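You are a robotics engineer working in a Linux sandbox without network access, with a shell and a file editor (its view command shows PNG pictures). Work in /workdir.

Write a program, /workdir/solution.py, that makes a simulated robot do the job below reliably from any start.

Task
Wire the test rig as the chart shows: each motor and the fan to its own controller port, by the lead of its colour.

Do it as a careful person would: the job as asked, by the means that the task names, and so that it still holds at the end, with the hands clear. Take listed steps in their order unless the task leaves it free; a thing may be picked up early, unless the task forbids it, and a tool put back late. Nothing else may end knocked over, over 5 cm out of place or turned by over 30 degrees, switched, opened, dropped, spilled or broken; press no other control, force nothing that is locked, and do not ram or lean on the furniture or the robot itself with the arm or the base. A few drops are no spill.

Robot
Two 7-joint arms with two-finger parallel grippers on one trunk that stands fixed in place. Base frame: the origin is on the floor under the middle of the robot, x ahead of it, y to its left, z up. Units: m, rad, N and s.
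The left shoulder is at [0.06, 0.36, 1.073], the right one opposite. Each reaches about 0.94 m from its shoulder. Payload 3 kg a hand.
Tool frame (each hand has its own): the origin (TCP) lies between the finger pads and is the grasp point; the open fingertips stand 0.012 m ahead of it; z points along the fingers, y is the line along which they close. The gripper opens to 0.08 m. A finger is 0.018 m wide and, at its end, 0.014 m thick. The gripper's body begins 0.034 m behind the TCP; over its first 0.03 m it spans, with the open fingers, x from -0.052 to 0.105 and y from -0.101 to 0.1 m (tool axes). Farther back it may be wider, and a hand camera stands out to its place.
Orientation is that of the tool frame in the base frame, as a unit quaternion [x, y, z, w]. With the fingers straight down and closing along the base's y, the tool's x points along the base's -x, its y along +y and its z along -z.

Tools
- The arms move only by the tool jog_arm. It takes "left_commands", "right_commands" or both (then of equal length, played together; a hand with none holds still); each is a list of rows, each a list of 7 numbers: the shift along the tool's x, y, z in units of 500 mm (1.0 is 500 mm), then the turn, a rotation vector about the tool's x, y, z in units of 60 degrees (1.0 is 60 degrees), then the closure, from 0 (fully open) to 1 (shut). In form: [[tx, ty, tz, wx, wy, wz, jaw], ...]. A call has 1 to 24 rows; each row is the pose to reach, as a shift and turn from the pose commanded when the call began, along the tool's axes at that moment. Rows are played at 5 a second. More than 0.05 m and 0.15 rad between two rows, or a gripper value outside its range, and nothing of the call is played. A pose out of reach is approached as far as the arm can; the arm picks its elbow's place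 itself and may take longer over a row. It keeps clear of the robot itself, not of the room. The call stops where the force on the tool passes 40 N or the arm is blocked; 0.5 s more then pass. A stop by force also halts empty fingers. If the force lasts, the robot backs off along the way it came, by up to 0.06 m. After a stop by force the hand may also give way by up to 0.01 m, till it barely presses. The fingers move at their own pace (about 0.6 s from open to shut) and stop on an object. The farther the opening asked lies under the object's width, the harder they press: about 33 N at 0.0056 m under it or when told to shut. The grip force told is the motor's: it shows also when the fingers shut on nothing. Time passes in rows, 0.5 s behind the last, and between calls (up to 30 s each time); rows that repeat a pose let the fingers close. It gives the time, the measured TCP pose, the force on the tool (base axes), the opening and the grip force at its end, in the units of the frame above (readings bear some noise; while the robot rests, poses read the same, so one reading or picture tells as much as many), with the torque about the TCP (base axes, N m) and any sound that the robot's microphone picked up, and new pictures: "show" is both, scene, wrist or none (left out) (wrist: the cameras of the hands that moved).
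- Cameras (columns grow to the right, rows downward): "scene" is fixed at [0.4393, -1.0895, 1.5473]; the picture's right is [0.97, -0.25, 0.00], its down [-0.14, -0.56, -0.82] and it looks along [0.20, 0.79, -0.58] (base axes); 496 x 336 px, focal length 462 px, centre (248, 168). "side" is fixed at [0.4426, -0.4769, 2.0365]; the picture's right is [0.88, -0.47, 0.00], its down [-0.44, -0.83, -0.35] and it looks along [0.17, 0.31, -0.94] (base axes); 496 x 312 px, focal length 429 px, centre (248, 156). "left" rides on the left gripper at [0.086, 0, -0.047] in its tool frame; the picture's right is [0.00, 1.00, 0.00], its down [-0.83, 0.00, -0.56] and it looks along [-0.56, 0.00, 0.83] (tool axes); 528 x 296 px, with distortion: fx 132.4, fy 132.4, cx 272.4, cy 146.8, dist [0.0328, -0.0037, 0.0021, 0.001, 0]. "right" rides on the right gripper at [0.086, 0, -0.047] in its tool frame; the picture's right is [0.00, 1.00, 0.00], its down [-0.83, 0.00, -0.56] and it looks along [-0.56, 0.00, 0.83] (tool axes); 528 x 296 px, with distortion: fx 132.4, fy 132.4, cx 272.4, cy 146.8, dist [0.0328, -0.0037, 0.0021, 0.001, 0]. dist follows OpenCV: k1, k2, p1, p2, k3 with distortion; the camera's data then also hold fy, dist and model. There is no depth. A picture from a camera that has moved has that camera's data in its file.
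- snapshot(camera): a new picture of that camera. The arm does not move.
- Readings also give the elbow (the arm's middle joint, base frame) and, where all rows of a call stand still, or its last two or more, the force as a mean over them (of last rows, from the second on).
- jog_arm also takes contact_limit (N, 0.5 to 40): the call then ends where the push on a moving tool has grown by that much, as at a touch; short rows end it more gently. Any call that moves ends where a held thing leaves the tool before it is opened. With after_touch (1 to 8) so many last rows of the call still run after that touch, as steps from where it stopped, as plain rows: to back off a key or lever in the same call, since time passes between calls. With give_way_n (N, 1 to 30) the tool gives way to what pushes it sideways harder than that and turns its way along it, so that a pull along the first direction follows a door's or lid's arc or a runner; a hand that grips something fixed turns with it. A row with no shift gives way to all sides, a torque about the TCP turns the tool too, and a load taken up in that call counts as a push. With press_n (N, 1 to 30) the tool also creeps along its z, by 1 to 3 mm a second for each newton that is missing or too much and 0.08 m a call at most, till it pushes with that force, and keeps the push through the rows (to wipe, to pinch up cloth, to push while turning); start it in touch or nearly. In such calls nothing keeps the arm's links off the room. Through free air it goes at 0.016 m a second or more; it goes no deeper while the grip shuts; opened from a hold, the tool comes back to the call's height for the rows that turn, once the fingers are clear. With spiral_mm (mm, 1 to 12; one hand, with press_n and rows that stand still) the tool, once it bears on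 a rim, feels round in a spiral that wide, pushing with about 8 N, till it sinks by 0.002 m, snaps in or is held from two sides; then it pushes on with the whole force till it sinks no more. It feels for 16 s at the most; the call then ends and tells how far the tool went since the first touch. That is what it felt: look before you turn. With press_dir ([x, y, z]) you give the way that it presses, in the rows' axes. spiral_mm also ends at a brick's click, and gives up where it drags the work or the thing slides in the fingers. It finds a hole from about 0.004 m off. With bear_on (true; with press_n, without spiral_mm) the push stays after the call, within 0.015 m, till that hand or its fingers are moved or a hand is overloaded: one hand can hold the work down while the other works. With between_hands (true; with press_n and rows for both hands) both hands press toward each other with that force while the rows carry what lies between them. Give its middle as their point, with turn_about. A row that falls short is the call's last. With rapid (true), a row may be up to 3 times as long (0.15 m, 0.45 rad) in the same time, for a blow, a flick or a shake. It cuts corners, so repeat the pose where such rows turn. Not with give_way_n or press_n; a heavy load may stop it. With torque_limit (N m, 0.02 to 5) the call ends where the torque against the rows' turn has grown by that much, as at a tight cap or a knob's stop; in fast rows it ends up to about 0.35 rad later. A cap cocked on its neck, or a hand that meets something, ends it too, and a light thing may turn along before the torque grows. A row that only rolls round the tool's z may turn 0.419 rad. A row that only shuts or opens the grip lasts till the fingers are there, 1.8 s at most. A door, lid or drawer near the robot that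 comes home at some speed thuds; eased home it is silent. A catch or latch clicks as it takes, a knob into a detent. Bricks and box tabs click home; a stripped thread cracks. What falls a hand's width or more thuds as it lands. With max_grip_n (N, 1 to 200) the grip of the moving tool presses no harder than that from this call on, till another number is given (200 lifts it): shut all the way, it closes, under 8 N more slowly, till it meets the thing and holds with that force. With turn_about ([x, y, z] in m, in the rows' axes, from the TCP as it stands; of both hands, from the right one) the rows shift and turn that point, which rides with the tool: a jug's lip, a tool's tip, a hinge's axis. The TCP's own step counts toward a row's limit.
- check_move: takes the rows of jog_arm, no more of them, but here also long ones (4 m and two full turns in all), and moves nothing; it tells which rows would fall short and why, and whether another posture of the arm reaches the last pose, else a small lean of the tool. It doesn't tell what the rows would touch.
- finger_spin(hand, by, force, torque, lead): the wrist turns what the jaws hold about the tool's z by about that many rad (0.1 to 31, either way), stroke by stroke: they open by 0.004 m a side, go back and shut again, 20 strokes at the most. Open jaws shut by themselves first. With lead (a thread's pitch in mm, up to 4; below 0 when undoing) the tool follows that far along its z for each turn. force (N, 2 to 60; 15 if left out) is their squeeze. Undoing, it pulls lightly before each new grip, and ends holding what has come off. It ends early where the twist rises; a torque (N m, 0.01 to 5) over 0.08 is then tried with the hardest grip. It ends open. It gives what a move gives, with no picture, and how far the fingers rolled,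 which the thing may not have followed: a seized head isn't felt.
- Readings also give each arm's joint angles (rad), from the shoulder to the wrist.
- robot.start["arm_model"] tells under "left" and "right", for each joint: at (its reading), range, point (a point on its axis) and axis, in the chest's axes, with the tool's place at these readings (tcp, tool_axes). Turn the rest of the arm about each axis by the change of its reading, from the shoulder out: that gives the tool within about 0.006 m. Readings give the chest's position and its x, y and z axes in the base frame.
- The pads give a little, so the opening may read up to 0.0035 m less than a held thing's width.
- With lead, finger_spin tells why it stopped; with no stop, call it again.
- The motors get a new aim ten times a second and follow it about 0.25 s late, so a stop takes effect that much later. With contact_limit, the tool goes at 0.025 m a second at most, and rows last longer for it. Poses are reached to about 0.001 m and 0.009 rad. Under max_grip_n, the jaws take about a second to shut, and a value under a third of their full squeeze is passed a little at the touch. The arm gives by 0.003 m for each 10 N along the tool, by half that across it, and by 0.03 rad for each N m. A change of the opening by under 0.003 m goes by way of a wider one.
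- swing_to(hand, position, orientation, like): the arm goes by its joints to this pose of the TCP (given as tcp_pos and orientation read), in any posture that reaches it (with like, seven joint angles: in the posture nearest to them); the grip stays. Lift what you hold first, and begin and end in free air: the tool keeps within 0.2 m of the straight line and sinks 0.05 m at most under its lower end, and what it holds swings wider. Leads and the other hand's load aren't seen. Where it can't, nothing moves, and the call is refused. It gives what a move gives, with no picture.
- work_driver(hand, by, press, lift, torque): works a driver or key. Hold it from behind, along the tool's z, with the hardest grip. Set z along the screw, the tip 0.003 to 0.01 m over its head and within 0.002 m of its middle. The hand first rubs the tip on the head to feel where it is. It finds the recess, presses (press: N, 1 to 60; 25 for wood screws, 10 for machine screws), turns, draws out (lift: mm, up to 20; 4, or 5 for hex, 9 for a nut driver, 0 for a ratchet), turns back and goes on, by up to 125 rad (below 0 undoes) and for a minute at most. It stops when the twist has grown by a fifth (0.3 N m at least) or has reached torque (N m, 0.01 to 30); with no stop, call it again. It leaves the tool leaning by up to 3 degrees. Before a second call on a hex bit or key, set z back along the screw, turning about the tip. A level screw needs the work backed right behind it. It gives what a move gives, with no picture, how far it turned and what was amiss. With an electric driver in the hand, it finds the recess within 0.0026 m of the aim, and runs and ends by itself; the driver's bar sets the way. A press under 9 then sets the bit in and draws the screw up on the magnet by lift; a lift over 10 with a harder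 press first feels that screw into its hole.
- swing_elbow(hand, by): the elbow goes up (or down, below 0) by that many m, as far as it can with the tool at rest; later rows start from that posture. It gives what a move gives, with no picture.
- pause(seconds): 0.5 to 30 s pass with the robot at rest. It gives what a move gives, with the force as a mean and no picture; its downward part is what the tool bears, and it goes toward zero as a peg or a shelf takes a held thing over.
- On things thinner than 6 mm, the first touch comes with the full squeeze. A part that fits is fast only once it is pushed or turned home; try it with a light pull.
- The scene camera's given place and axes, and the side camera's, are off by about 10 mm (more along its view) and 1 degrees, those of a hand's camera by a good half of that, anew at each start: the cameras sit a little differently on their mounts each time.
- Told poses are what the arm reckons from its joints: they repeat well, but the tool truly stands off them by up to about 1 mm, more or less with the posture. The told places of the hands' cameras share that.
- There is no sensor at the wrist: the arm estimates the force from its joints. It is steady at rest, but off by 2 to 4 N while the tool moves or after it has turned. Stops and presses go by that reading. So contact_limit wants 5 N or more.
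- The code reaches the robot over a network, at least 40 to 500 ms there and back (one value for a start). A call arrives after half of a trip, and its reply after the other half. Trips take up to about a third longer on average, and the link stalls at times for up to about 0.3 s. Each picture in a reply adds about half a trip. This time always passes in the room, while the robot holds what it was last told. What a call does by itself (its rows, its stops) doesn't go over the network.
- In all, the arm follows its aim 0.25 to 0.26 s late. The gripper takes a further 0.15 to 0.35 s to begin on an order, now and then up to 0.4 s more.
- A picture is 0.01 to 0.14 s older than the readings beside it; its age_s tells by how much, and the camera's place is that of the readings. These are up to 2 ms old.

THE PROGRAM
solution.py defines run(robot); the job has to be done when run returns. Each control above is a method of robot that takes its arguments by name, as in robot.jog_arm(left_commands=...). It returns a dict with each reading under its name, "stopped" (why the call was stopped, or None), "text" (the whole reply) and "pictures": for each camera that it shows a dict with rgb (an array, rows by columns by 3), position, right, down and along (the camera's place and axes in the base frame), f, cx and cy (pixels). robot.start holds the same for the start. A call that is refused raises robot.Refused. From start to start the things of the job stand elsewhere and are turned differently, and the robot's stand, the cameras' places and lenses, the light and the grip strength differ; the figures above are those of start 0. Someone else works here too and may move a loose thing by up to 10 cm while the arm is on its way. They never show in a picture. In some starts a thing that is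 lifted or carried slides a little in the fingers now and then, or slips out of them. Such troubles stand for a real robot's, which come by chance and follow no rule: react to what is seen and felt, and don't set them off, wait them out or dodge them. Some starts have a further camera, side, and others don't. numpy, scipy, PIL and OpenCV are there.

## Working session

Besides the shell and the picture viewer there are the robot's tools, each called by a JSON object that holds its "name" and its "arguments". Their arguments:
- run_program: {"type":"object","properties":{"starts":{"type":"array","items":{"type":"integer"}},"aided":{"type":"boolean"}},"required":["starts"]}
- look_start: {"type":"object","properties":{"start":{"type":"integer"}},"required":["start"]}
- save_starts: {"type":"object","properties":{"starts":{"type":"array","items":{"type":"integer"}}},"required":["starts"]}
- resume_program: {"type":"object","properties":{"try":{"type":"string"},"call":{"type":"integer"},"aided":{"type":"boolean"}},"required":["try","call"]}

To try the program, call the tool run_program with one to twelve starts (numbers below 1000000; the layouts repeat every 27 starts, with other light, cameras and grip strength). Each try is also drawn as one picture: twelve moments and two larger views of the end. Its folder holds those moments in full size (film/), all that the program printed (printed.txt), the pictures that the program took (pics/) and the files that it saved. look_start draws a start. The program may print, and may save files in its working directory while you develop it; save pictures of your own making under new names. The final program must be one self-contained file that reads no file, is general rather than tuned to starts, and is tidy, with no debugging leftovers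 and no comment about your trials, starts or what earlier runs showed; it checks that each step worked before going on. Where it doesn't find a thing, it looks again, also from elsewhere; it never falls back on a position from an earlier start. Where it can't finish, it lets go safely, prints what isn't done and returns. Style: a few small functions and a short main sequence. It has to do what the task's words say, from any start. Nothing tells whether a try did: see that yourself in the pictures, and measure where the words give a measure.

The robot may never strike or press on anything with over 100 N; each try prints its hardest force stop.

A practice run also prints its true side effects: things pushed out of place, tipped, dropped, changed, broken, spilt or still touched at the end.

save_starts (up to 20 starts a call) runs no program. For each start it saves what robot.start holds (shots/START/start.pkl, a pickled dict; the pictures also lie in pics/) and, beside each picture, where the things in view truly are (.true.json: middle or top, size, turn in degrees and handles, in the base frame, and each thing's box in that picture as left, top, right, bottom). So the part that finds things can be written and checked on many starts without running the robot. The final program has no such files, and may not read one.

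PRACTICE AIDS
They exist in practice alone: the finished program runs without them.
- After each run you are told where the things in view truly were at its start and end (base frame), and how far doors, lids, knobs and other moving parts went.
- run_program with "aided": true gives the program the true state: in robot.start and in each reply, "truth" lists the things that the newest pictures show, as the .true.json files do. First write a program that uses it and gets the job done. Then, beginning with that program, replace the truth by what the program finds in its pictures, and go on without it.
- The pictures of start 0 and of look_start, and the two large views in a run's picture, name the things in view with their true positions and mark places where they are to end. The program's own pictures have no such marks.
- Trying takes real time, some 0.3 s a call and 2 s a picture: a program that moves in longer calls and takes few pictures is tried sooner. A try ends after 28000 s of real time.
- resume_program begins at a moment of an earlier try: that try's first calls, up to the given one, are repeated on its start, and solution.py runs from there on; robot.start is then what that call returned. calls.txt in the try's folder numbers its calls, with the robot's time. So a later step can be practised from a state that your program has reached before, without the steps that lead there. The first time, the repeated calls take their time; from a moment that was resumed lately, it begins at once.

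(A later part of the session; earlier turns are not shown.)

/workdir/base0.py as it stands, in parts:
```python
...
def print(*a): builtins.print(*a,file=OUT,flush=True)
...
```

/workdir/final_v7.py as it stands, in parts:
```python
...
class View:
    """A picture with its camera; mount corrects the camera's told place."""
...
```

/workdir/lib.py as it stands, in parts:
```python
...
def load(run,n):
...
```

View /workdir/v/s196.png

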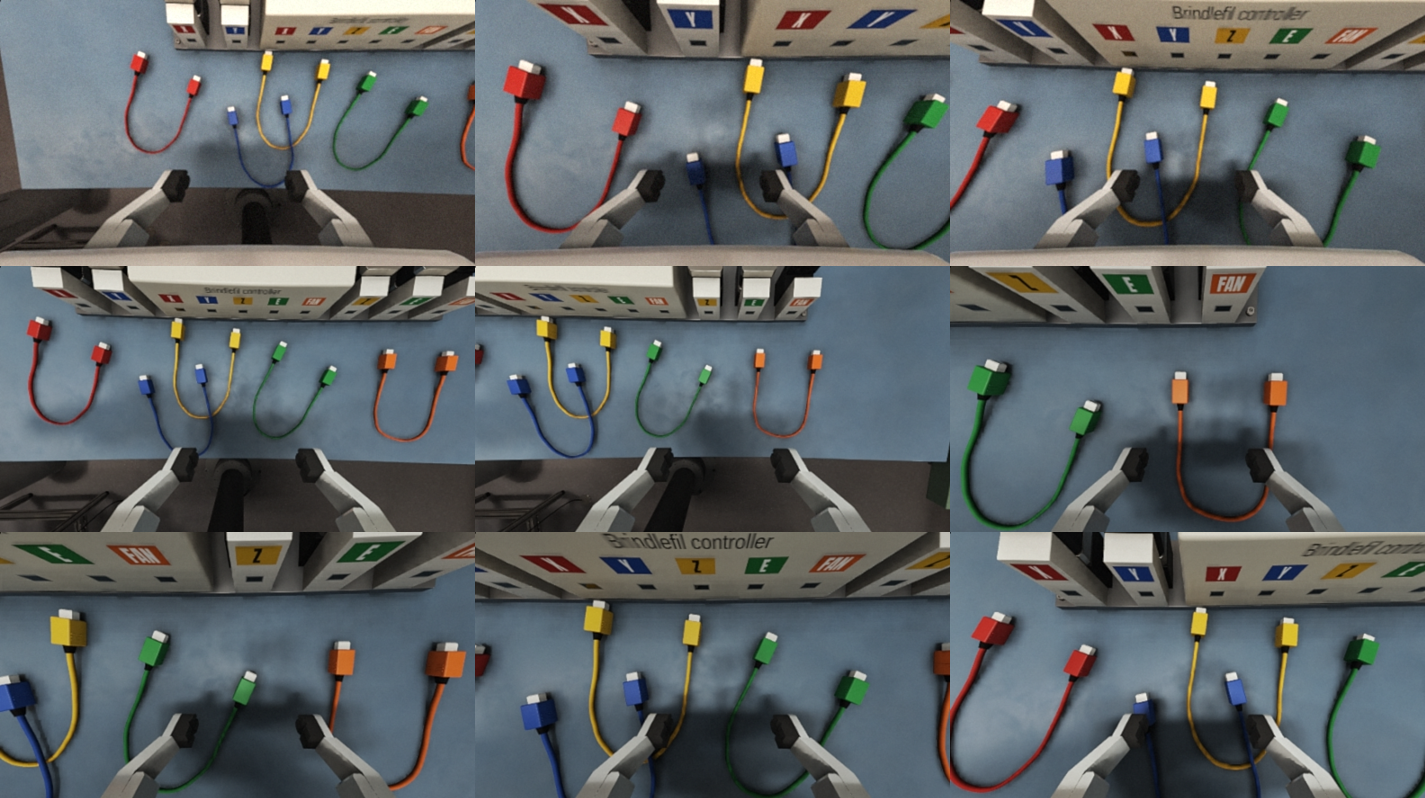

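```bash
cd /workdir && ls && wc -l src/*.py && cat src/20_rig.py
```

```text
MUJOCO_LOG.TXT
X.pkl
__pycache__
a.txt
b.txt
ba0.py
ba1.py
base0.py
bg.sh
boot.pkl
cal.pkl
calA.pkl
calB.pkl
calC.pkl
dbg.py
det0.pkl
det1.pkl
exp1.py
exp10.py
exp2.py
exp3.py
exp4.py
exp5.py
exp6.py
exp7.py
exp8.py
exp9.py
exp_head.py
final_v6.py
final_v7.py
gl.npy
gs.py
hard.txt
held.pkl
heldfit.pkl
hue.pkl
hue3.pkl
init.pkl
j0.pkl
kin.py
lab.pkl
lay.pkl
lg.py
lib.py
m
mf.py
mk.sh
mkboot.py
mkfinal.py
mkinit.py
mkset.py
mock.py
mont.py
mr.py
ms.py
mt.sh
pat.py
pics
plan_seq.py
pv.py
runs
sb.sh
seatT.pkl
set9.pkl
shots
sm.py
solution.py
src
src_v2
src_v3
src_v3b
src_v4
src_v5
src_v6
src_v7
start0
surv.pkl
surv2.pkl
t_196.py
t_blue.py
t_c79.py
t_cal.py
t_cal2.py
t_cal3.py
t_crop.py
t_det.py
t_det2.py
t_gl.py
t_h.py
t_hue.py
t_hue2.py
t_hue3.py
t_hue4.py
t_hue5.py
t_ih.py
t_ih2.py
t_ih3.py
t_ih4.py
t_kin.py
t_lab.py
t_lab2.py
t_lay.py
t_lay2.py
t_len.py
t_m6.py
t_p125.py
t_plan.py
t_plug0.py
t_plug1.py
t_reach.py
t_rig.py
t_rig2.py
t_s.py
t_seat.py
t_trace.py
t_under.py
t_wb.py
v
   75 src/00_head.py
   86 src/10_view.py
  168 src/20_rig.py
  118 src/30_plug.py
  122 src/40_arm.py
   60 src/50_survey.py
  146 src/60_find.py
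  128 src/70_plan.py
  118 src/75_grip.py
  156 src/80_hand.py
  211 src/90_job.py
 1388 total
# ---------------------------------------------------------------- the rig

class Rig:
    """The row of sockets, numbered from the left, as one arm has measured it."""

    def __init__(self, frame, sockets):
        sockets = sorted(sockets, key=lambda socket: -socket[1])
        self.frame = frame
        self.colours = [colour for colour, _ in sockets]
        self.along = np.array([along for _, along in sockets])
        self.seats = [frame @ Pose([-0.0125, along, 0]) for along in self.along]
        self.rest_z = frame.p[2] - SOCKET_RISE + PLUG_HEIGHT / 2

    def pair(self, colour):
        return {number for number, label in enumerate(self.colours) if label == colour}

    def joined(self, other):
        """This rig with the sockets added that only the other arm has seen."""
        theirs = zip(other.colours, self.frame.local([seat.p for seat in other.seats])[:, 1])
        added = [(colour, along) for colour, along in theirs if abs(self.along - along).min() > 0.02]
        return Rig(self.frame, list(zip(self.colours, self.along)) + added)

    def hits(self, points, filled, margin=0.0):
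        """Which points lie in the rig, in the plugs that fill its sockets, or behind it at the chart."""
        depth, along, rise = np.moveaxis(self.frame.local(points) + [margin, 0, -margin], -1, 0)
        abreast = (along < self.along[0] + 0.025 + margin) & (along > self.along[-1] - 0.025 - margin)
        hit = abreast & (depth > 0) & (rise < np.where(depth < 0.025, 0.046, 0.062)) | (depth > 0.09)
        for number in filled:
            half_width = np.where(depth > -0.026, 0.009, 0.004) + margin
            hit |= (abs(along - self.along[number]) < half_width) & (depth > -0.05) & (abs(rise) < 0.008)
        return hit


def label_masks(view):
    """Colour masks for the labels; these are so pale that red and orange share a mask."""
    white = np.median(np.r_[view.rgb[(view.hsv[..., 1] < 0.17) & (view.hsv[..., 2] > 0.5)], [[1, 1, 1]]], 0)
    masks = colour_masks(to_hsv(view.rgb * white.mean() / white), 0.24)
    masks["red"] = masks["orange"] = masks["red"] | masks["orange"]
    return masks


def label_sightings(view):
    """Colour and rough place of each label-sized patch of colour on a light grey ground."""
    grey = (view.hsv[..., 1] < 0.28) & (view.hsv[..., 2] > 0.2)
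    for colour, mask in label_masks(view).items():
        solid = cv2.morphologyEx(mask, cv2.MORPH_CLOSE, np.ones((3, 9), np.uint8))
        for outline in cv2.findContours(solid, cv2.RETR_EXTERNAL, cv2.CHAIN_APPROX_NONE)[0]:
            rim = view.at_height(outline, BENCH_Z + SOCKET_RISE + LABEL_RISE)
            if len(outline) < 20 or not 0.018 < np.ptp(rim[:, 1]) < 0.06:
                continue
            patch = cv2.drawContours(np.zeros_like(solid), [outline], 0, 1, -1)
            ring = cv2.dilate(patch, None, iterations=3) > cv2.dilate(patch, None, iterations=1)
            tint = np.median(view.rgb[patch * mask > 0], 0) / (np.median(view.rgb[ring], 0) + 0.001)
            if grey[ring].mean() > 0.7 and has_hue(to_hsv([[tint]])[0, 0, 0], colour):
                yield colour, rim.mean(0)


def rough_rig(views):
    """The frame of the row of sockets (x into them) and each one's colour and place along it."""
    seen = [sighting for view in views for sighting in label_sightings(view)]
    if len(seen) < 4:
        raise Trouble("the rig's labels are not in view")
    colours, points = np.array([c for c, _ in seen]), np.array([p for _, p in seen])
    frames = [Pose(p - LABEL_RISE * UP, turn(yaw * UP))
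              for p in points for yaw in np.arange(-0.4, 0.41, 0.02)]
    frame = max(frames, key=lambda f: np.exp(-(f.local(points)[:, 0] / 0.006) ** 2).sum())
    depth, along = frame.local(points).T[:2]
    sockets, left = [], abs(depth) < 0.012
    while left.any():
        alike = left & left[:, None] & (colours == colours[:, None]) & (abs(along - along[:, None]) < 0.02)
        group = max(alike, key=np.sum)
        sockets.append((str(colours[group][0]), np.median(along[group])))
        left &= abs(along - sockets[-1][1]) > np.where(colours == sockets[-1][0], 0.06, 0.02)
    return Rig(frame, sockets)


def find_rectangle(view, image, frame, middle, size, reach):
    """Pixel of the middle of a bright rectangle on the rig's face, sought within reach of middle."""
    step, border = 0.0005, 0.003
    half = np.array(size) / 2
    across, rise = (np.arange(-n, n + 1) * step for n in np.rint((half + border + reach) / step))
    y, z = np.meshgrid(across, rise)
    grid = frame.place(middle + np.stack([0 * y, y, z], -1))
    cut = round(reach / step)
    inner = np.s_[cut:-cut, cut:-cut]
    if not view.sees(grid[inner]).all():
        return None
    shape = np.clip((half[0] - abs(y)) / 0.002 + 0.5, 0, 1) * np.clip((half[1] - abs(z)) / 0.002 + 0.5, 0, 1)
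    lettering = np.ones(np.int32(1.2 * half[::-1] / step) | 1)
    solid = cv2.morphologyEx(view.sample(image, grid), cv2.MORPH_CLOSE, lettering)
    match = cv2.matchTemplate(solid, shape[inner].astype(np.float32), cv2.TM_CCOEFF_NORMED)
    row, column = np.unravel_index(match.argmax(), match.shape)
    if match.max() < 0.55 or not (0 < row < 2 * cut and 0 < column < 2 * cut):
        return None
    weight = np.maximum(match - (match.max() - 0.08), 0)
    rows, columns = np.indices(match.shape) - cut
    offset = step * np.array([0, (weight * columns).sum(), (weight * rows).sum()]) / weight.sum()
    return view.project(frame.place(middle + offset))


def rig_marks(view, rig, reach):
    """Rows of (socket number, height over the socket, pixel) for the labels and openings seen."""
    masks, marks = label_masks(view), []
    for number, (colour, along) in enumerate(zip(rig.colours, rig.along)):
        sight = rig.frame.local(view.camera.p) - [0, along, LABEL_RISE]
        if -sight[0] < 0.2 * np.linalg.norm(sight):
            continue
        tint = np.ptp(view.rgb, axis=2) * cv2.dilate(masks[colour], None, iterations=2)
        wanted = [(LABEL_RISE, tint, LABEL_SIZE)]
        if reach < 0.006:
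            wanted.append((0, -view.rgb.mean(2), SOCKET_SIZE))
        for rise, image, size in wanted:
            pixel = find_rectangle(view, image, rig.frame, np.array([0, along, rise]), size, reach)
            if pixel is not None:
                marks.append([number, rise, *pixel])
    return np.reshape(marks, (-1, 4))


def damped(error):
    """Errors in units of their spread, flattened so that outliers count for little."""
    return error / (1 + (error / 2) ** 2) ** 0.35


def adjust(views, marks, rig, mount):
    """Fit the camera's mount, the rig's frame and the sockets' places to the marks of all views."""
    shared = 9 + len(rig.along)

    def unpack(x):
        return x[:6], rig.frame.nudged([x[6], 0, x[7], 0, 0, x[8]]), x[9:shared]

    def misfit(x):
        mount, frame, along = unpack(x)
        parts = [np.r_[mount / [0.005, 0.005, 0.012, 0.012, 0.012, 0.012], (along - rig.along) / 0.05,
                       (frame.p[2] - BENCH_Z - SOCKET_RISE) / 0.001]]
        for view, seen, jitter in zip(views, marks, x[shared:].reshape(-1, 6)):
            points = frame.place(np.c_[0 * seen[:, 0], along[seen[:, 0].astype(int)], seen[:, 1]])
            error = view.project(points, view.told.nudged(mount + jitter)) - seen[:, 2:]
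            parts.append(np.r_[jitter / POSE_NOISE, damped(error.ravel() / 0.15)])
        return parts

    guess = np.r_[mount, 0, 0, 0, rig.along, np.zeros(6 * len(views))]
    row_view = np.concatenate([[k - 1] * len(part) for k, part in enumerate(misfit(guess))])
    column_view = (np.arange(len(guess)) - shared) // 6
    result = least_squares(lambda x: np.concatenate(misfit(x)), guess, x_scale=0.001, max_nfev=20,
                           jac_sparsity=(column_view < 0) | (column_view == row_view[:, None]),
                           tr_options={"atol": 1e-10, "btol": 1e-10, "maxiter": 400})
    DBG['res'] = np.mean(abs(result.fun))  # DBG
    mount, frame, along = unpack(result.x)
    return mount, frame, list(zip(rig.colours, along))


def calibrate(views):
    """The camera's true mount, and the rig with the sockets that this camera has seen well."""
    mount, rig = np.zeros(6), rough_rig(views[1:])
    for reach in (0.02, 0.01, 0.004, 0.003):
        marks = [rig_marks(view, rig, reach) for view in views]
        mount, frame, sockets = adjust(views, marks, rig, mount)
        rig = Rig(frame, sockets)
        for view in views:
            view.camera = view.told.nudged(mount)
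    sightings = np.bincount(np.concatenate(marks)[:, 0].astype(int), minlength=len(sockets))
    DBG['sight'] = sightings  # DBG
    sure = [socket for socket, count in zip(sockets, sightings) if count >= 4]
    if len(sure) < 3:
        raise Trouble("the sockets could not be measured")
    return mount, Rig(frame, sure)
```

```bash
cd /workdir && cat t_196.py && cat src/00*.py src/10*.py
```

```text
import sys,pickle,glob,json
from final_v7 import *
np.set_printoptions(precision=3,suppress=True,linewidth=220)
def pic(f):
    j=json.load(open(f[:-3]+'json'));j['rgb']=cv2.imread(f)[...,::-1];return j
d='runs/034_start196'
for n in('left','right'):
    F=sorted(glob.glob(d+f'/pics/*_{n}.png'));print(n,len(F))
    V=[View(pic(f)) for f in F[:10]]
    for v in V[1:]: print('  ',' '.join(f'{c[0]}{p[1]*1e3:.0f}/{p[0]*1e3:.0f}' for c,p in sorted(label_sightings(v),key=lambda s:-s[1][1])))
    r=rough_rig(V[1:]);print(r.colours,r.frame.p,r.along+r.frame.p[1])
    m,r=calibrate(V);print(r.colours,r.frame.p,r.along+r.frame.p[1])
"""Wire the test rig: each lead goes from the device to the controller port of its colour."""
from collections import Counter, defaultdict
from contextlib import contextmanager
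from dataclasses import dataclass, field, replace
from functools import cache
from itertools import islice, product

import cv2
import numpy as np
from scipy.optimize import least_squares
from scipy.spatial.transform import Rotation

# Hue ranges (degrees) of the leads and of the labels over their sockets.
HUES = {"red": (340, 8), "blue": (216, 250), "yellow": (27.5, 66), "green": (105, 170), "orange": (8.5, 27)}

BENCH_Z = 0.74                      # nominal height of the bench top; the survey refines it
SOCKET_RISE = 0.030                 # middle of a socket over the bench
LABEL_RISE = 0.022                  # middle of a label over its socket
SOCKET_SIZE = (0.013, 0.007)
LABEL_SIZE = (0.026, 0.014)
PLUG_WIDTH, PLUG_HEIGHT = 0.016, 0.013
PLUG_NOSE = 0.0205                  # from the middle of a plug to the end of its metal tip
CORD_LENGTH = 0.30
LEAD_LENGTH = CORD_LENGTH + 4 * PLUG_NOSE
LIFT = np.array([0.0, 0.0, 0.045])  # a plug is carried this far over the bench
TILT = np.radians(25)               # lean of the hand over a plug that it holds
PIXEL_NOISE = 0.08
POSE_NOISE = np.array([0.0002] * 3 + [0.0006] * 3)
UP = np.array([0.0, 0.0, 1.0])


class Trouble(Exception):
    """A step did not work."""


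# ---------------------------------------------------------------- geometry

class Pose:
    """A rigid placement: position p and rotation matrix R."""

    def __init__(self, p=(0, 0, 0), R=None):
        self.p = np.array(p, float)
        self.R = np.eye(3) if R is None else np.array(R, float)

    def __matmul__(self, other):
        return Pose(self.place(other.p), self.R @ other.R)

    def place(self, points):
        return np.asarray(points, float) @ self.R.T + self.p

    def local(self, points):
        return (np.asarray(points, float) - self.p) @ self.R

    def inverse(self):
        return Pose(-self.p @ self.R, self.R.T)

    def shifted(self, by):
        return Pose(self.p + by, self.R)

    def nudged(self, step):
        """The pose after a shift (first three) and a turn (last three) in its own axes."""
        return self @ Pose(step[:3], turn(step[3:6]))

    def step_to(self, other):
        return np.r_[self.local(other.p), Rotation.from_matrix(self.R.T @ other.R).as_rotvec()]

    @property
    def yaw(self):
        return np.arctan2(self.R[1, 0], self.R[0, 0])


def turn(vector):
    return cv2.Rodrigues(np.array(vector, float))[0]


# ---------------------------------------------------------------- pictures

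def to_hsv(rgb):
    return cv2.cvtColor(cv2.GaussianBlur(np.float32(rgb), (0, 0), 0.6), cv2.COLOR_RGB2HSV)


def has_hue(hue, colour):
    low, high = HUES[colour]
    return (hue - low) % 360 < (high - low) % 360


def colour_masks(hsv, vivid):
    """Where the picture has each lead's colour; blue must be more vivid than the blue bench around it."""
    hue, saturation, value = cv2.split(hsv)
    glare = np.interp(value, [0.5, 0.97], [0, 0.42]) + (value > 0.98) * np.interp(saturation, [0.65, 0.82], [0.29, 0])
    hue /= 1 + (hue < 66) * glare                   # strong light turns warm hues yellower
    bench = (abs(hue - 210) < 20) & (saturation > 0.12) & (value > 0.2)
    bench &= saturation < np.median(np.r_[saturation[bench], 0.35]) + 0.1
    share, total = (cv2.blur(np.float32(image), (61, 61)) for image in (bench, bench * saturation))
    floors = {"blue": (total + 0.0035) / (share + 0.01) + 0.15}
    return {colour: np.uint8(has_hue(hue, colour) & (value > 0.12) & (saturation > floors.get(colour, vivid)))
            for colour in HUES}


class View:
    """A picture with its camera; mount corrects the camera's told place."""

    def __init__(self, picture, mount=np.zeros(6)):
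        self.rgb = picture["rgb"].astype(np.float32) / 255
        axes = np.array([picture["right"], picture["down"], picture["along"]]).T
        self.told = Pose(picture["position"], Rotation.from_matrix(axes).as_matrix())
        self.camera = self.told.nudged(mount)
        self.focal = np.array([picture["f"], picture.get("fy", picture["f"])])
        self.centre = np.array([picture["cx"], picture["cy"]]) - 0.5
        self.dist = np.array(picture.get("dist", np.zeros(5)), float)
        self.hsv = to_hsv(self.rgb)
        self.masks = colour_masks(self.hsv, 0.35)

    def project(self, points, camera=None):
        q = (camera or self.camera).local(points)
        depth = np.maximum(q[..., 2], 1e-3)
        x, y = q[..., 0] / depth, q[..., 1] / depth
        k1, k2, p1, p2, k3 = self.dist
        r = np.minimum(x * x + y * y, 6)
        gain = 1 + r * (k1 + r * (k2 + r * k3))
        bent = [x * gain + 2 * p1 * x * y + p2 * (r + 2 * x * x),
                y * gain + 2 * p2 * x * y + p1 * (r + 2 * y * y)]
        return np.stack(bent, -1) * self.focal + self.centre

    def rays(self, pixels):
        scaled = (np.reshape(pixels, (-1, 1, 2)) - self.centre) / self.focal
        flat = cv2.undistortPoints(scaled, np.eye(3), self.dist).reshape(-1, 2)
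        return np.c_[flat, np.ones(len(flat))] @ self.camera.R.T

    def at_height(self, pixels, z):
        rays = self.rays(pixels)
        return self.camera.p + rays * ((z - self.camera.p[2]) / np.minimum(rays[:, 2:], -1e-3))

    def sees(self, points):
        """Which points lie in the picture, above the part that the fingers take up."""
        pixels = self.project(points)
        limit = [self.rgb.shape[1] - 3, self.centre[1] + 0.33 * self.focal[1]]
        return np.all((pixels > 2) & (pixels < limit), axis=-1)

    def sample(self, image, points):
        """The image's values at a grid of points in the room."""
        pixels = self.project(points).astype(np.float32)
        return cv2.remap(image, pixels[..., 0], pixels[..., 1], cv2.INTER_LINEAR)

    def others(self, colour):
        """Where the picture has leads of the other colours, with their blurred edges."""
        mask = np.max([self.masks[other] for other in HUES if other != colour], axis=0)
        return cv2.dilate(cv2.medianBlur(mask, 3), None)

    def lead(self, colour):
        """Where the picture has this lead, also where another one crosses in front of it."""
        others = self.others(colour)
        own = self.masks[colour] & (1 - others)
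        bridged = cv2.morphologyEx(own, cv2.MORPH_CLOSE, cv2.getStructuringElement(cv2.MORPH_ELLIPSE, (21, 21)))
        return np.float32(own | bridged & cv2.dilate(others, None))

    def shows(self, colours, points):
        """Whether the picture has one of the colours at each point."""
        return np.any([self.sample(self.masks[colour], points[None])[0] for colour in colours], axis=0)
```

```bash
cd /workdir && cat src/50_survey.py && python t_196.py; python - <<'E'
import cv2,glob,numpy as np
d='runs/034_start196'
L=sorted(glob.glob(d+'/pics/*_left.png'));R=sorted(glob.glob(d+'/pics/*_right.png'))
im=np.vstack([np.hstack([cv2.imread(L[i]),cv2.imread(R[i])]) for i in (0,2,5)])
cv2.imwrite('v/s196.png',cv2.resize(im,None,fx=1.5,fy=1.5,interpolation=cv2.INTER_CUBIC))
E
```

```text
# ---------------------------------------------------------------- survey

# Distance from the rig, share of the way from its end to its middle, height over the sockets, yaw, tilt.
SURVEY_STOPS = [(0.125, -0.1, 0.035, -0.3, 0.6), (0.115, 0.05, 0.02, 0, 0.55), (0.11, 0.33, 0.02, 0, 0.5),
                (0.115, 0.67, 0.02, 0, 0.6), (0.12, 1.0, 0.02, 0, 0.7), (0.10, 0.7, 0.03, 0.7, 0.5),
                (0.085, 0.3, 0.07, 0.4, 0.25)]


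def park_pose(arm):
    return hand_pose([0.58, 0.50 * arm.side, 1.02], 0.2 * arm.side, 0.2)


def watch_pose(arm, x=0.63, y=0.17, tilt=0.35):
    return hand_pose([x, y * arm.side, 0.89], tilt=tilt)


def turn_camera_forward(arm):
    half_turn = [arm.pose.nudged([0, 0, 0, 0, 0, arm.side * np.pi * k / 9]) for k in range(1, 10)]
    arm.play(half_turn)
    arm.swing(park_pose(arm), arm.linkage.follow(arm.joints, park_pose(arm), easing=0.3))
    arm.posture = arm.linkage.follow(arm.joints, watch_pose(arm), easing=0.3)


def sweep(arm, views, retreat):
    """Find the rig from above, then take pictures of this arm's half of it from close by."""
    try:
        for y in (0.08, 0.26):
            arm.move(watch_pose(arm, 0.62 - 3 * retreat, y, 0.5), dwell=1)
            views.append(arm.look())
        rig = rough_rig(views[1:])
        end = rig.along[0 if arm.side > 0 else -1]
        middle = rig.frame.local([rig.frame.p[0], -0.04 * arm.side, 0])[1]
        for back, share, rise, yaw, tilt in SURVEY_STOPS:
            place = [-back - retreat, end + share * (middle - end), rise]
            arm.move(rig.frame @ hand_pose(place, yaw * arm.side, tilt), dwell=1)
            views.append(arm.look())
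    finally:
        arm.move(arm.pose.shifted(0.08 * UP), park_pose(arm))


def survey(robot, arms):
    """Let each arm measure the sockets and its own camera, until two sockets of each colour are known."""
    views = {arm: [View(robot.start["pictures"][arm.name])] for arm in arms}
    for arm in arms:
        turn_camera_forward(arm)
    for retreat in (0, 0.015, -0.01):
        try:
            for arm in arms:
                sweep(arm, views[arm], retreat)
                arm.mount, arm.rig = calibrate(views[arm])
                note(arm.name, 'mount', arm.mount * 1000, 'rig', arm.rig.frame.p, arm.rig.frame.yaw, DBG['sight'], arm.rig.along + arm.rig.frame.p[1])
        except Trouble:
            continue
        left, right = (arm.rig for arm in arms)
        arms[0].rig, arms[1].rig = left.joined(right), right.joined(left)
        if arms[0].rig.colours == arms[1].rig.colours and sorted(arms[0].rig.colours) == sorted(2 * list(HUES)):
            return
    raise Trouble("not all the sockets were found")


left 28
   y225/490 b96/795 b19/673 y-16/699 b-18/792 g-86/724 g-110/791 g-155/690 o-225/663
   y135/790 r123/522 b102/791 b-11/789 g-42/721
   r237/724 b96/796 y81/600 b50/702 b47/639 y19/709 g-17/675 g-42/730
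   r232/699 r218/754 r163/717 b97/794 b51/707 y28/695 y14/747 g-11/672
   b95/795 y58/700 y5/708 y-5/750 y-9/645 b-17/793 g-30/685 g-53/737
   b95/796 y41/640 b-20/794 y-54/648 o-55/648 g-58/696 g-78/733 y-88/640 g-111/792 g-112/668
   r111/703 b96/798 b57/688 r26/797 y18/701 b-21/796 g-100/729 y-113/644 g-114/794 g-138/666 g-158/701 o-160/793 y-202/772
   b91/790 b80/672 r27/790 y-18/742 g-70/735 g-110/788 y-134/774
   y187/561 o157/796 y2/729 g-41/645 g-50/730 g-114/703 o-142/789
['orange', 'yellow', 'blue', 'red', 'blue', 'green', 'orange'] [ 0.791 -0.11   0.77 ] [ 0.157  0.135  0.096  0.027 -0.018 -0.111 -0.151]
['orange', 'blue', 'red', 'blue', 'green', 'orange'] [ 0.794 -0.11   0.77 ] [ 0.161  0.091  0.022 -0.026 -0.122 -0.17 ]
right 28
   r163/793 b91/792 b63/671 b49/617 r21/791 b-23/635 b-28/790 y-77/790 g-125/789 o-173/788 y-242/788 g-306/787 o-367/785
   r24/793 b-25/793 y-74/792 g-123/791 o-172/791 y-241/790 g-307/789 o-372/788
   g-216/725 g-312/788 o-373/791
   g-210/729 y-238/792 g-306/791 o-372/790
   y-75/661 y-115/697 g-121/792 y-121/746 g-155/689 o-170/791 g-172/733 y-241/790 g-308/789 o-350/669 o-359/721 o-360/786
   b34/687 r22/791 b-28/791 y-76/790 g-125/728 g-125/789 o-174/789 g-183/700 y-235/786
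   r189/744 r161/791 r126/719 b89/790 r19/789 y-27/737 b-29/788 g-53/670 y-76/787 g-118/785
   r27/791 y-8/749 b-15/791 y-16/672 y-71/790 g-121/790 g-161/656 o-165/788 g-190/703
   r134/688 b-4/684 y-44/730 y-66/792 b-73/702 y-115/733 y-238/790 o-387/730
['red', 'blue', 'red', 'blue', 'yellow', 'green', 'orange', 'yellow', 'green', 'orange'] [0.79  0.089 0.77 ] [ 0.162  0.09   0.022 -0.028 -0.075 -0.122 -0.172 -0.24  -0.307 -0.372]
['red', 'blue', 'red', 'blue', 'yellow', 'green', 'orange', 'yellow', 'green', 'orange'] [0.794 0.089 0.77 ] [ 0.161  0.091  0.022 -0.026 -0.074 -0.122 -0.17  -0.239 -0.304 -0.369]
```

View /workdir/v/s196.png

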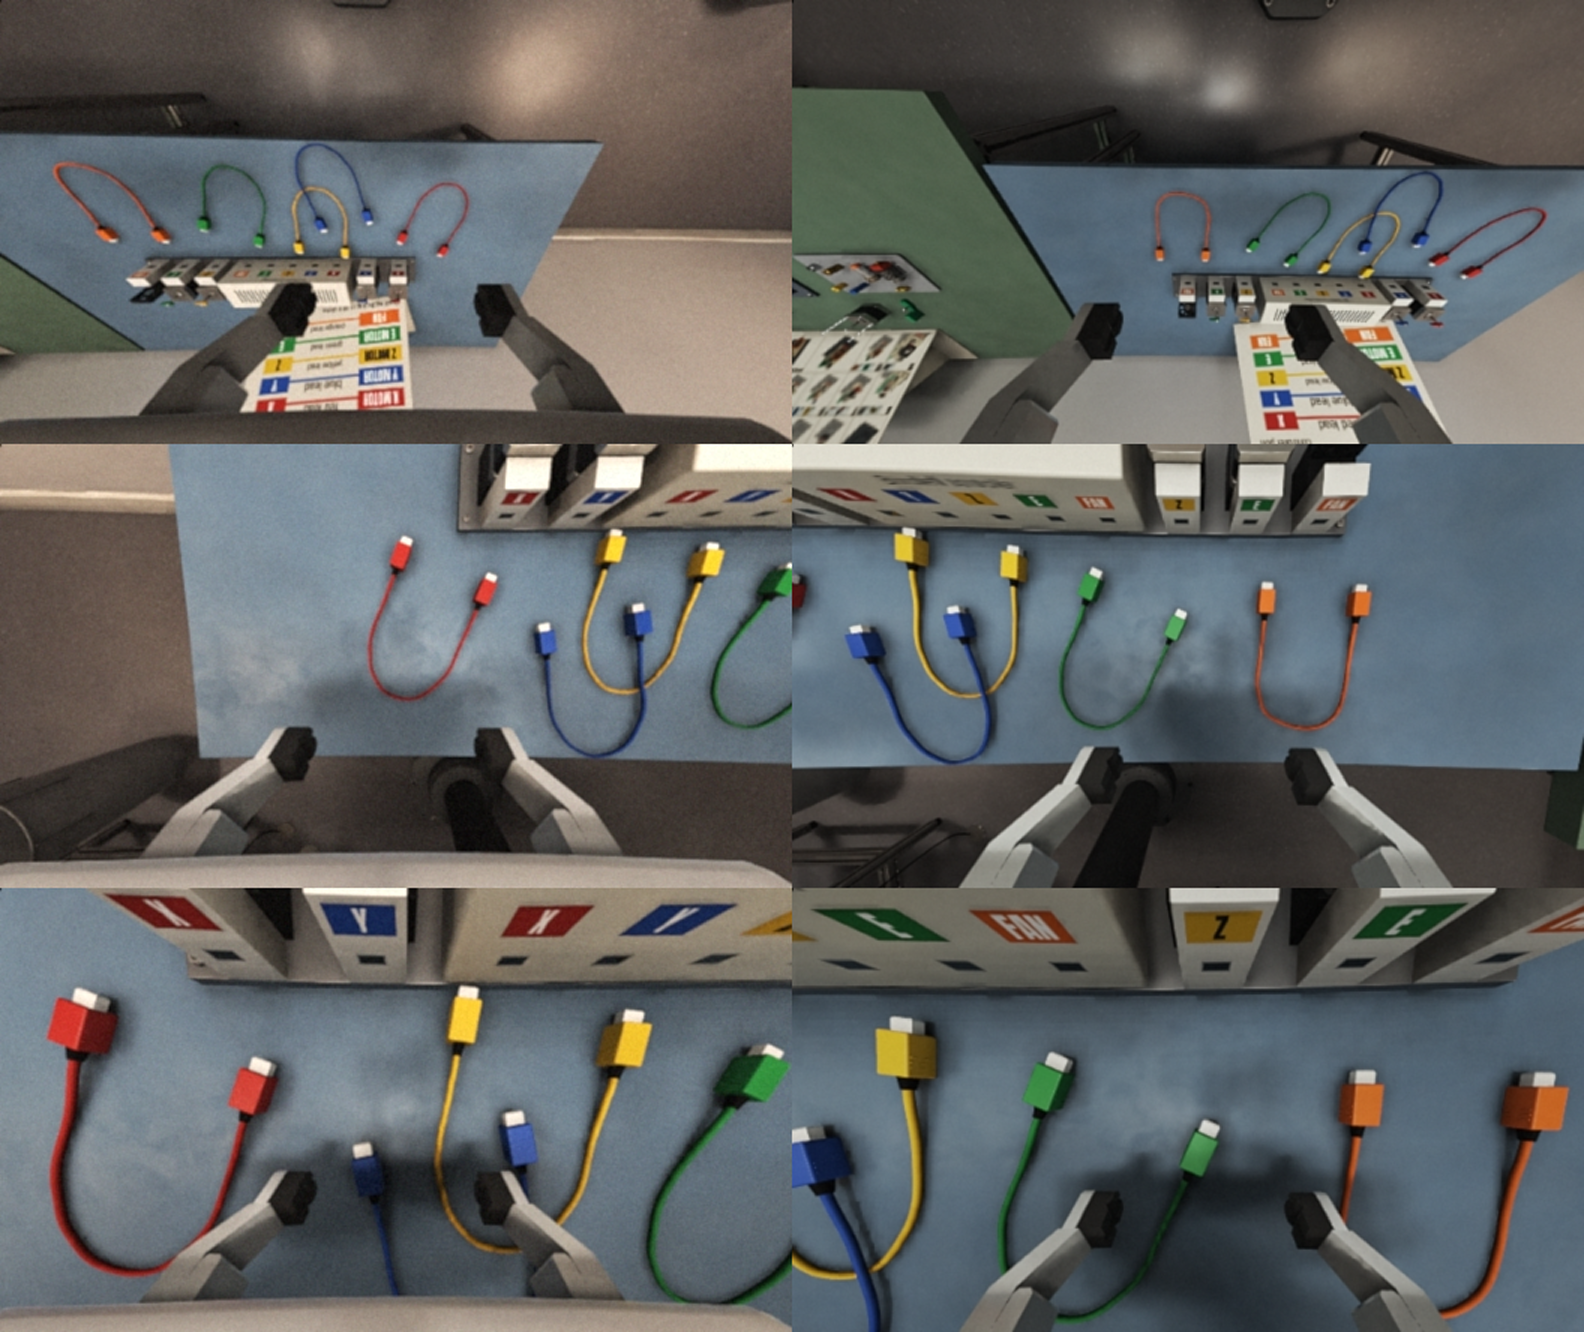

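```bash
cd /workdir && cat t_wb.py t_lab2.py t_hue5.py | head -120; python - <<'E'
import cv2,glob,json,numpy as np
from final_v7 import *
np.set_printoptions(precision=3,suppress=True,linewidth=220)
def pic(f):
    j=json.load(open(f[:-3]+'json'));j['rgb']=cv2.imread(f)[...,::-1];return j
for n in ('left','right'):
  for f in sorted(glob.glob(f'runs/034_start196/pics/*_{n}.png'))[:10]:
    view=View(pic(f))
    white = np.median(np.r_[view.rgb[(view.hsv[..., 1] < 0.17) & (view.hsv[..., 2] > 0.5)], [[1, 1, 1]]], 0)
    b=np.median(view.rgb[-8:,200:340].reshape(-1,3),0)
    print(n,white/white.mean(),b,b/b.mean())
E
ls runs | wc -l; ls shots | wc -l
```

```text
exec(open('lib.py').read())
N=set()
for s in range(0,40):
    d=pickle.load(open(f'shots/{s}/start.pkl','rb'))
    o=[]
    for h in ('left','right'):
        r=d['pictures'][h]['rgb']/255;g=np.median(r[-10:,150:-150],axis=(0,1));o+=[*(g/g.mean()),g.mean()]
    if s%3==0:print(s,np.array(o))
for r in ('007_start0','007_start3','007_start10','007_start7'):
    L=pickle.load(open(f'runs/{r}/log.pkl','rb'))
    for d in L:
        for t in d.get('truth',[]):
            if t['name'] not in N and 'plug' not in t['name'] and 'lead' not in t['name']:N.add(t['name']);print({k:v for k,v in t.items() if k!='box'})
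    for n in (8,10):
        p=list(L[n]['pictures'].values())[0];r=p['rgb']/255;g=np.median(r[-10:,150:-150],axis=(0,1))
        t=r[:40].reshape(-1,3);t=t[(np.ptp(t,axis=1)<.12)&(t.min(1)>.45)];w=np.median(t,0);print(g/g.mean(),w/w.mean())
import pickle,numpy as np,cv2
R=pickle.load(open('lab.pkl','rb'));ims=[]
for mode in range(3):
    im=np.zeros((330,1200,3),np.uint8)
    for key,c,rgb,w,ring in R:
        if c not in 'roy': continue
        x=rgb*[1,w.mean()/w,ring.mean()/ring][mode]
        h,s,v=cv2.cvtColor(np.float32([[x]]),cv2.COLOR_RGB2HSV)[0,0]
        if s>.24: cv2.circle(im,(int((h+30)%360*12),int(v*300)),3 if key==('78','left') else 1,dict(r=(0,0,255),o=(0,140,255),y=(0,255,255))[c],1)
    for h in range(-30,70,10): cv2.putText(im,str(h),((h+30)*12,15),0,.5,(255,255,255));im[:,(h+30)*12,0]=255
    for v in range(1,10): cv2.putText(im,str(v/10),(0,v*30),0,.4,(255,255,255));im[v*30,:,0]=255
    ims.append(im)
cv2.imwrite('v/a.png',np.vstack(ims))
import pickle,numpy as np,cv2
D=pickle.load(open('hue3.pkl','rb'))
ims=[]
for lo,hi in((.35,.5),(.5,1.1)):
  M=[]
  for key,(sv,ih) in D.items():
    P=[]
    for rgb in sv[1:]+[r for c,r in ih]*3:
        hsv=cv2.cvtColor(cv2.GaussianBlur(np.float32(rgb)/255,(0,0),.6),cv2.COLOR_RGB2HSV)
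        ok=(hsv[...,1]>lo)&(hsv[...,1]<=hi)&(hsv[...,2]>.1)
        P.append(hsv[ok])
    P=np.concatenate(P)
    h=np.histogram2d(P[:,2],(P[:,0]+30)%360,bins=[np.linspace(0,1.0001,51),np.arange(0,100.1,1)])[0]
    M.append(h)
  M=np.array(M)
  im=np.dstack([0*M[0],np.log1p(M.mean(0))*45,np.log1p(M.max(0))*35]).clip(0,255).astype(np.uint8)
  im=cv2.resize(im,(1200,500),interpolation=0)
  for h in range(-30,70,10): cv2.putText(im,str(h),((h+30)*12,15),0,.5,(255,255,255));im[:,(h+30)*12,0]=255
  for v in range(1,10): cv2.putText(im,str(v/10),(0,v*50),0,.5,(255,255,255));im[v*50,:,0]=255
  ims.append(im)
cv2.imwrite('v/a.png',np.vstack(ims))
left [1.043 0.982 0.975] [0.286 0.259 0.231] [1.106 1.    0.894]
left [0.943 1.005 1.052] [0.729 0.671 0.616] [1.086 0.998 0.916]
left [0.955 1.009 1.036] [0.714 0.659 0.612] [1.079 0.996 0.925]
left [0.936 1.009 1.055] [0.839 0.78  0.718] [1.077 1.002 0.921]
left [0.942 1.012 1.047] [0.722 0.667 0.612] [1.082 1.    0.918]
left [0.939 1.012 1.049] [0.671 0.616 0.561] [1.089 1.    0.911]
left [0.94  1.009 1.051] [0.745 0.69  0.629] [1.083 1.003 0.915]
left [0.963 0.998 1.039] [0.753 0.702 0.651] [1.073 1.    0.927]
left [0.981 1.    1.019] [0.737 0.682 0.624] [1.083 1.002 0.916]
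left [0.951 1.004 1.045] [0.588 0.529 0.475] [1.108 0.998 0.894]
right [1.064 1.004 0.932] [0.596 0.584 0.557] [1.029 1.009 0.962]
right [1.014 1.014 0.973] [0.188 0.173 0.165] [1.075 0.985 0.94 ]
right [1.014 1.014 0.972] [0.192 0.173 0.161] [1.097 0.985 0.918]
right [1.012 1.012 0.977] [0.161 0.188 0.212] [0.86  1.007 1.133]
right [1.006 1.012 0.981] [0.2   0.239 0.267] [0.85  1.017 1.133]
right [1.012 1.012 0.975] [0.204 0.247 0.278] [0.839 1.016 1.145]
right [1.006 1.012 0.982] [0.125 0.149 0.157] [0.873 1.036 1.091]
right [1.014 0.996 0.99 ] [0.125 0.149 0.169] [0.85  1.009 1.142]
right [1.029 1.014 0.957] [0.224 0.263 0.278] [0.877 1.031 1.092]
right [1.029 1.014 0.957] [0.086 0.075 0.067] [1.138 0.983 0.879]
150
40
```

```bash
cd /workdir && ls runs | sed 's/_start.*//' | uniq -c | tr '\n' ' '; ls runs/019*/ | head -20; cat t_lab.py t_cal3.py | head -70; grep -n "View(\|\.hsv\|\.rgb" src/*.py | grep -v "^src/20\|^src/10"
```

```text
      1 003       4 004       1 005       1 006       4 007       3 008      12 009      12 010      12 011      12 012      12 013       1 014       1 015       1 016      12 017       1 018      12 019      12 020       1 021       1 022       1 023       1 024       1 025       1 026       1 027       1 028       1 029       1 030      12 031       1 032       1 033      12 034 runs/019_start109/:
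calls.txt
dbg.pkl
film
film.png
log.pkl
out.txt
pics
printed.txt
solution.py

runs/019_start111/:
calls.txt
dbg.pkl
film
film.png
log.pkl
out.txt
pics
printed.txt
from lib import *
S=pickle.load(open('surv2.pkl','rb'));A=pickle.load(open('calA.pkl','rb'))
rows=[]
for key,(P,T,_) in S.items():
    _,cols,_,m,seats,_=A[key]
    for p in P[1:]:
        v=View(p,m)
        white = np.median(np.r_[v.rgb[(v.hsv[..., 1] < 0.17) & (v.hsv[..., 2] > 0.5)], [[1, 1, 1]]], 0)
        for c,s in zip(cols,seats):
            g=s+[.0125,0,LABEL_RISE]+lattice([0],[-.01,-.009,.009,.01],[-.004,0,.004])
            r=s+[.0125,0,LABEL_RISE]+lattice([0],[-.01,-.005,.005,.01],[-.012,-.014])
            if v.sees(g).all() and abs(v.camera.p[1]-s[1])<.2:
                rows.append((key,c,np.median(v.sample(v.rgb,g[None])[0],0),white,np.median(v.sample(v.rgb,r[None])[0],0)))
pickle.dump(rows,open('lab.pkl','wb'))
import pickle,numpy as np,sys
np.set_printoptions(precision=1,suppress=True,linewidth=200)
B=pickle.load(open(sys.argv[1],'rb'))
import os
if not os.path.exists('seatT.pkl'):
    S=pickle.load(open('surv2.pkl','rb'));pickle.dump({k:v[1] for k,v in S.items()},open('seatT.pkl','wb'))
S=pickle.load(open('seatT.pkl','rb'))
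full='rbrbygoygo';E={}
for k,b in B.items():
    if b is None or not(full.startswith(b[1]) or full.endswith(b[1])) or b[0][0 if k[1]=='left' else -1]!=('r' if k[1]=='left' else 'o'): print(k,b and b[:3])
    if b is None: continue
    T=np.array([t['centre'] for t in S[k] if t['centre'][2]>.765])
    if not len(T): continue
    seats=b[4][:5] if k[1]=='left' else b[4][-5:]
    e=np.array([min(s-T,key=np.linalg.norm) for s in seats])*1e3;e=e[np.linalg.norm(e,axis=1)<15]
    if len(e): E[k]=np.r_[np.median(e,0),b[5]*10]
A=np.array(list(E.values()));print(len(A),A.mean(0),A.std(0),sum(b[2].sum() for b in B.values() if b))
for k,e in E.items():
    if abs(e-A.mean(0))[:3].max()>1.4: print(k,e,B[k][3]*1e3)
src/30_plug.py:31:        rgb = cv2.remap(view.rgb, grid, None, cv2.INTER_NEAREST)
src/30_plug.py:104:    bright, light = np.where(hidden, 0.45, view.rgb.min(2)), np.where(hidden, 0.35, view.rgb.max(2))
src/40_arm.py:120:        return View(self.robot.snapshot(camera=self.name)["pictures"][self.name], self.mount)
src/50_survey.py:43:    views = {arm: [View(robot.start["pictures"][arm.name])] for arm in arms}
src/60_find.py:112:    bench = np.median(cv2.getRectSubPix(view.rgb, (25, 25), view.project(place)), axis=(0, 1))
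src/60_find.py:115:        rgb = view.sample(view.rgb, trace[None])[0] - bench
```

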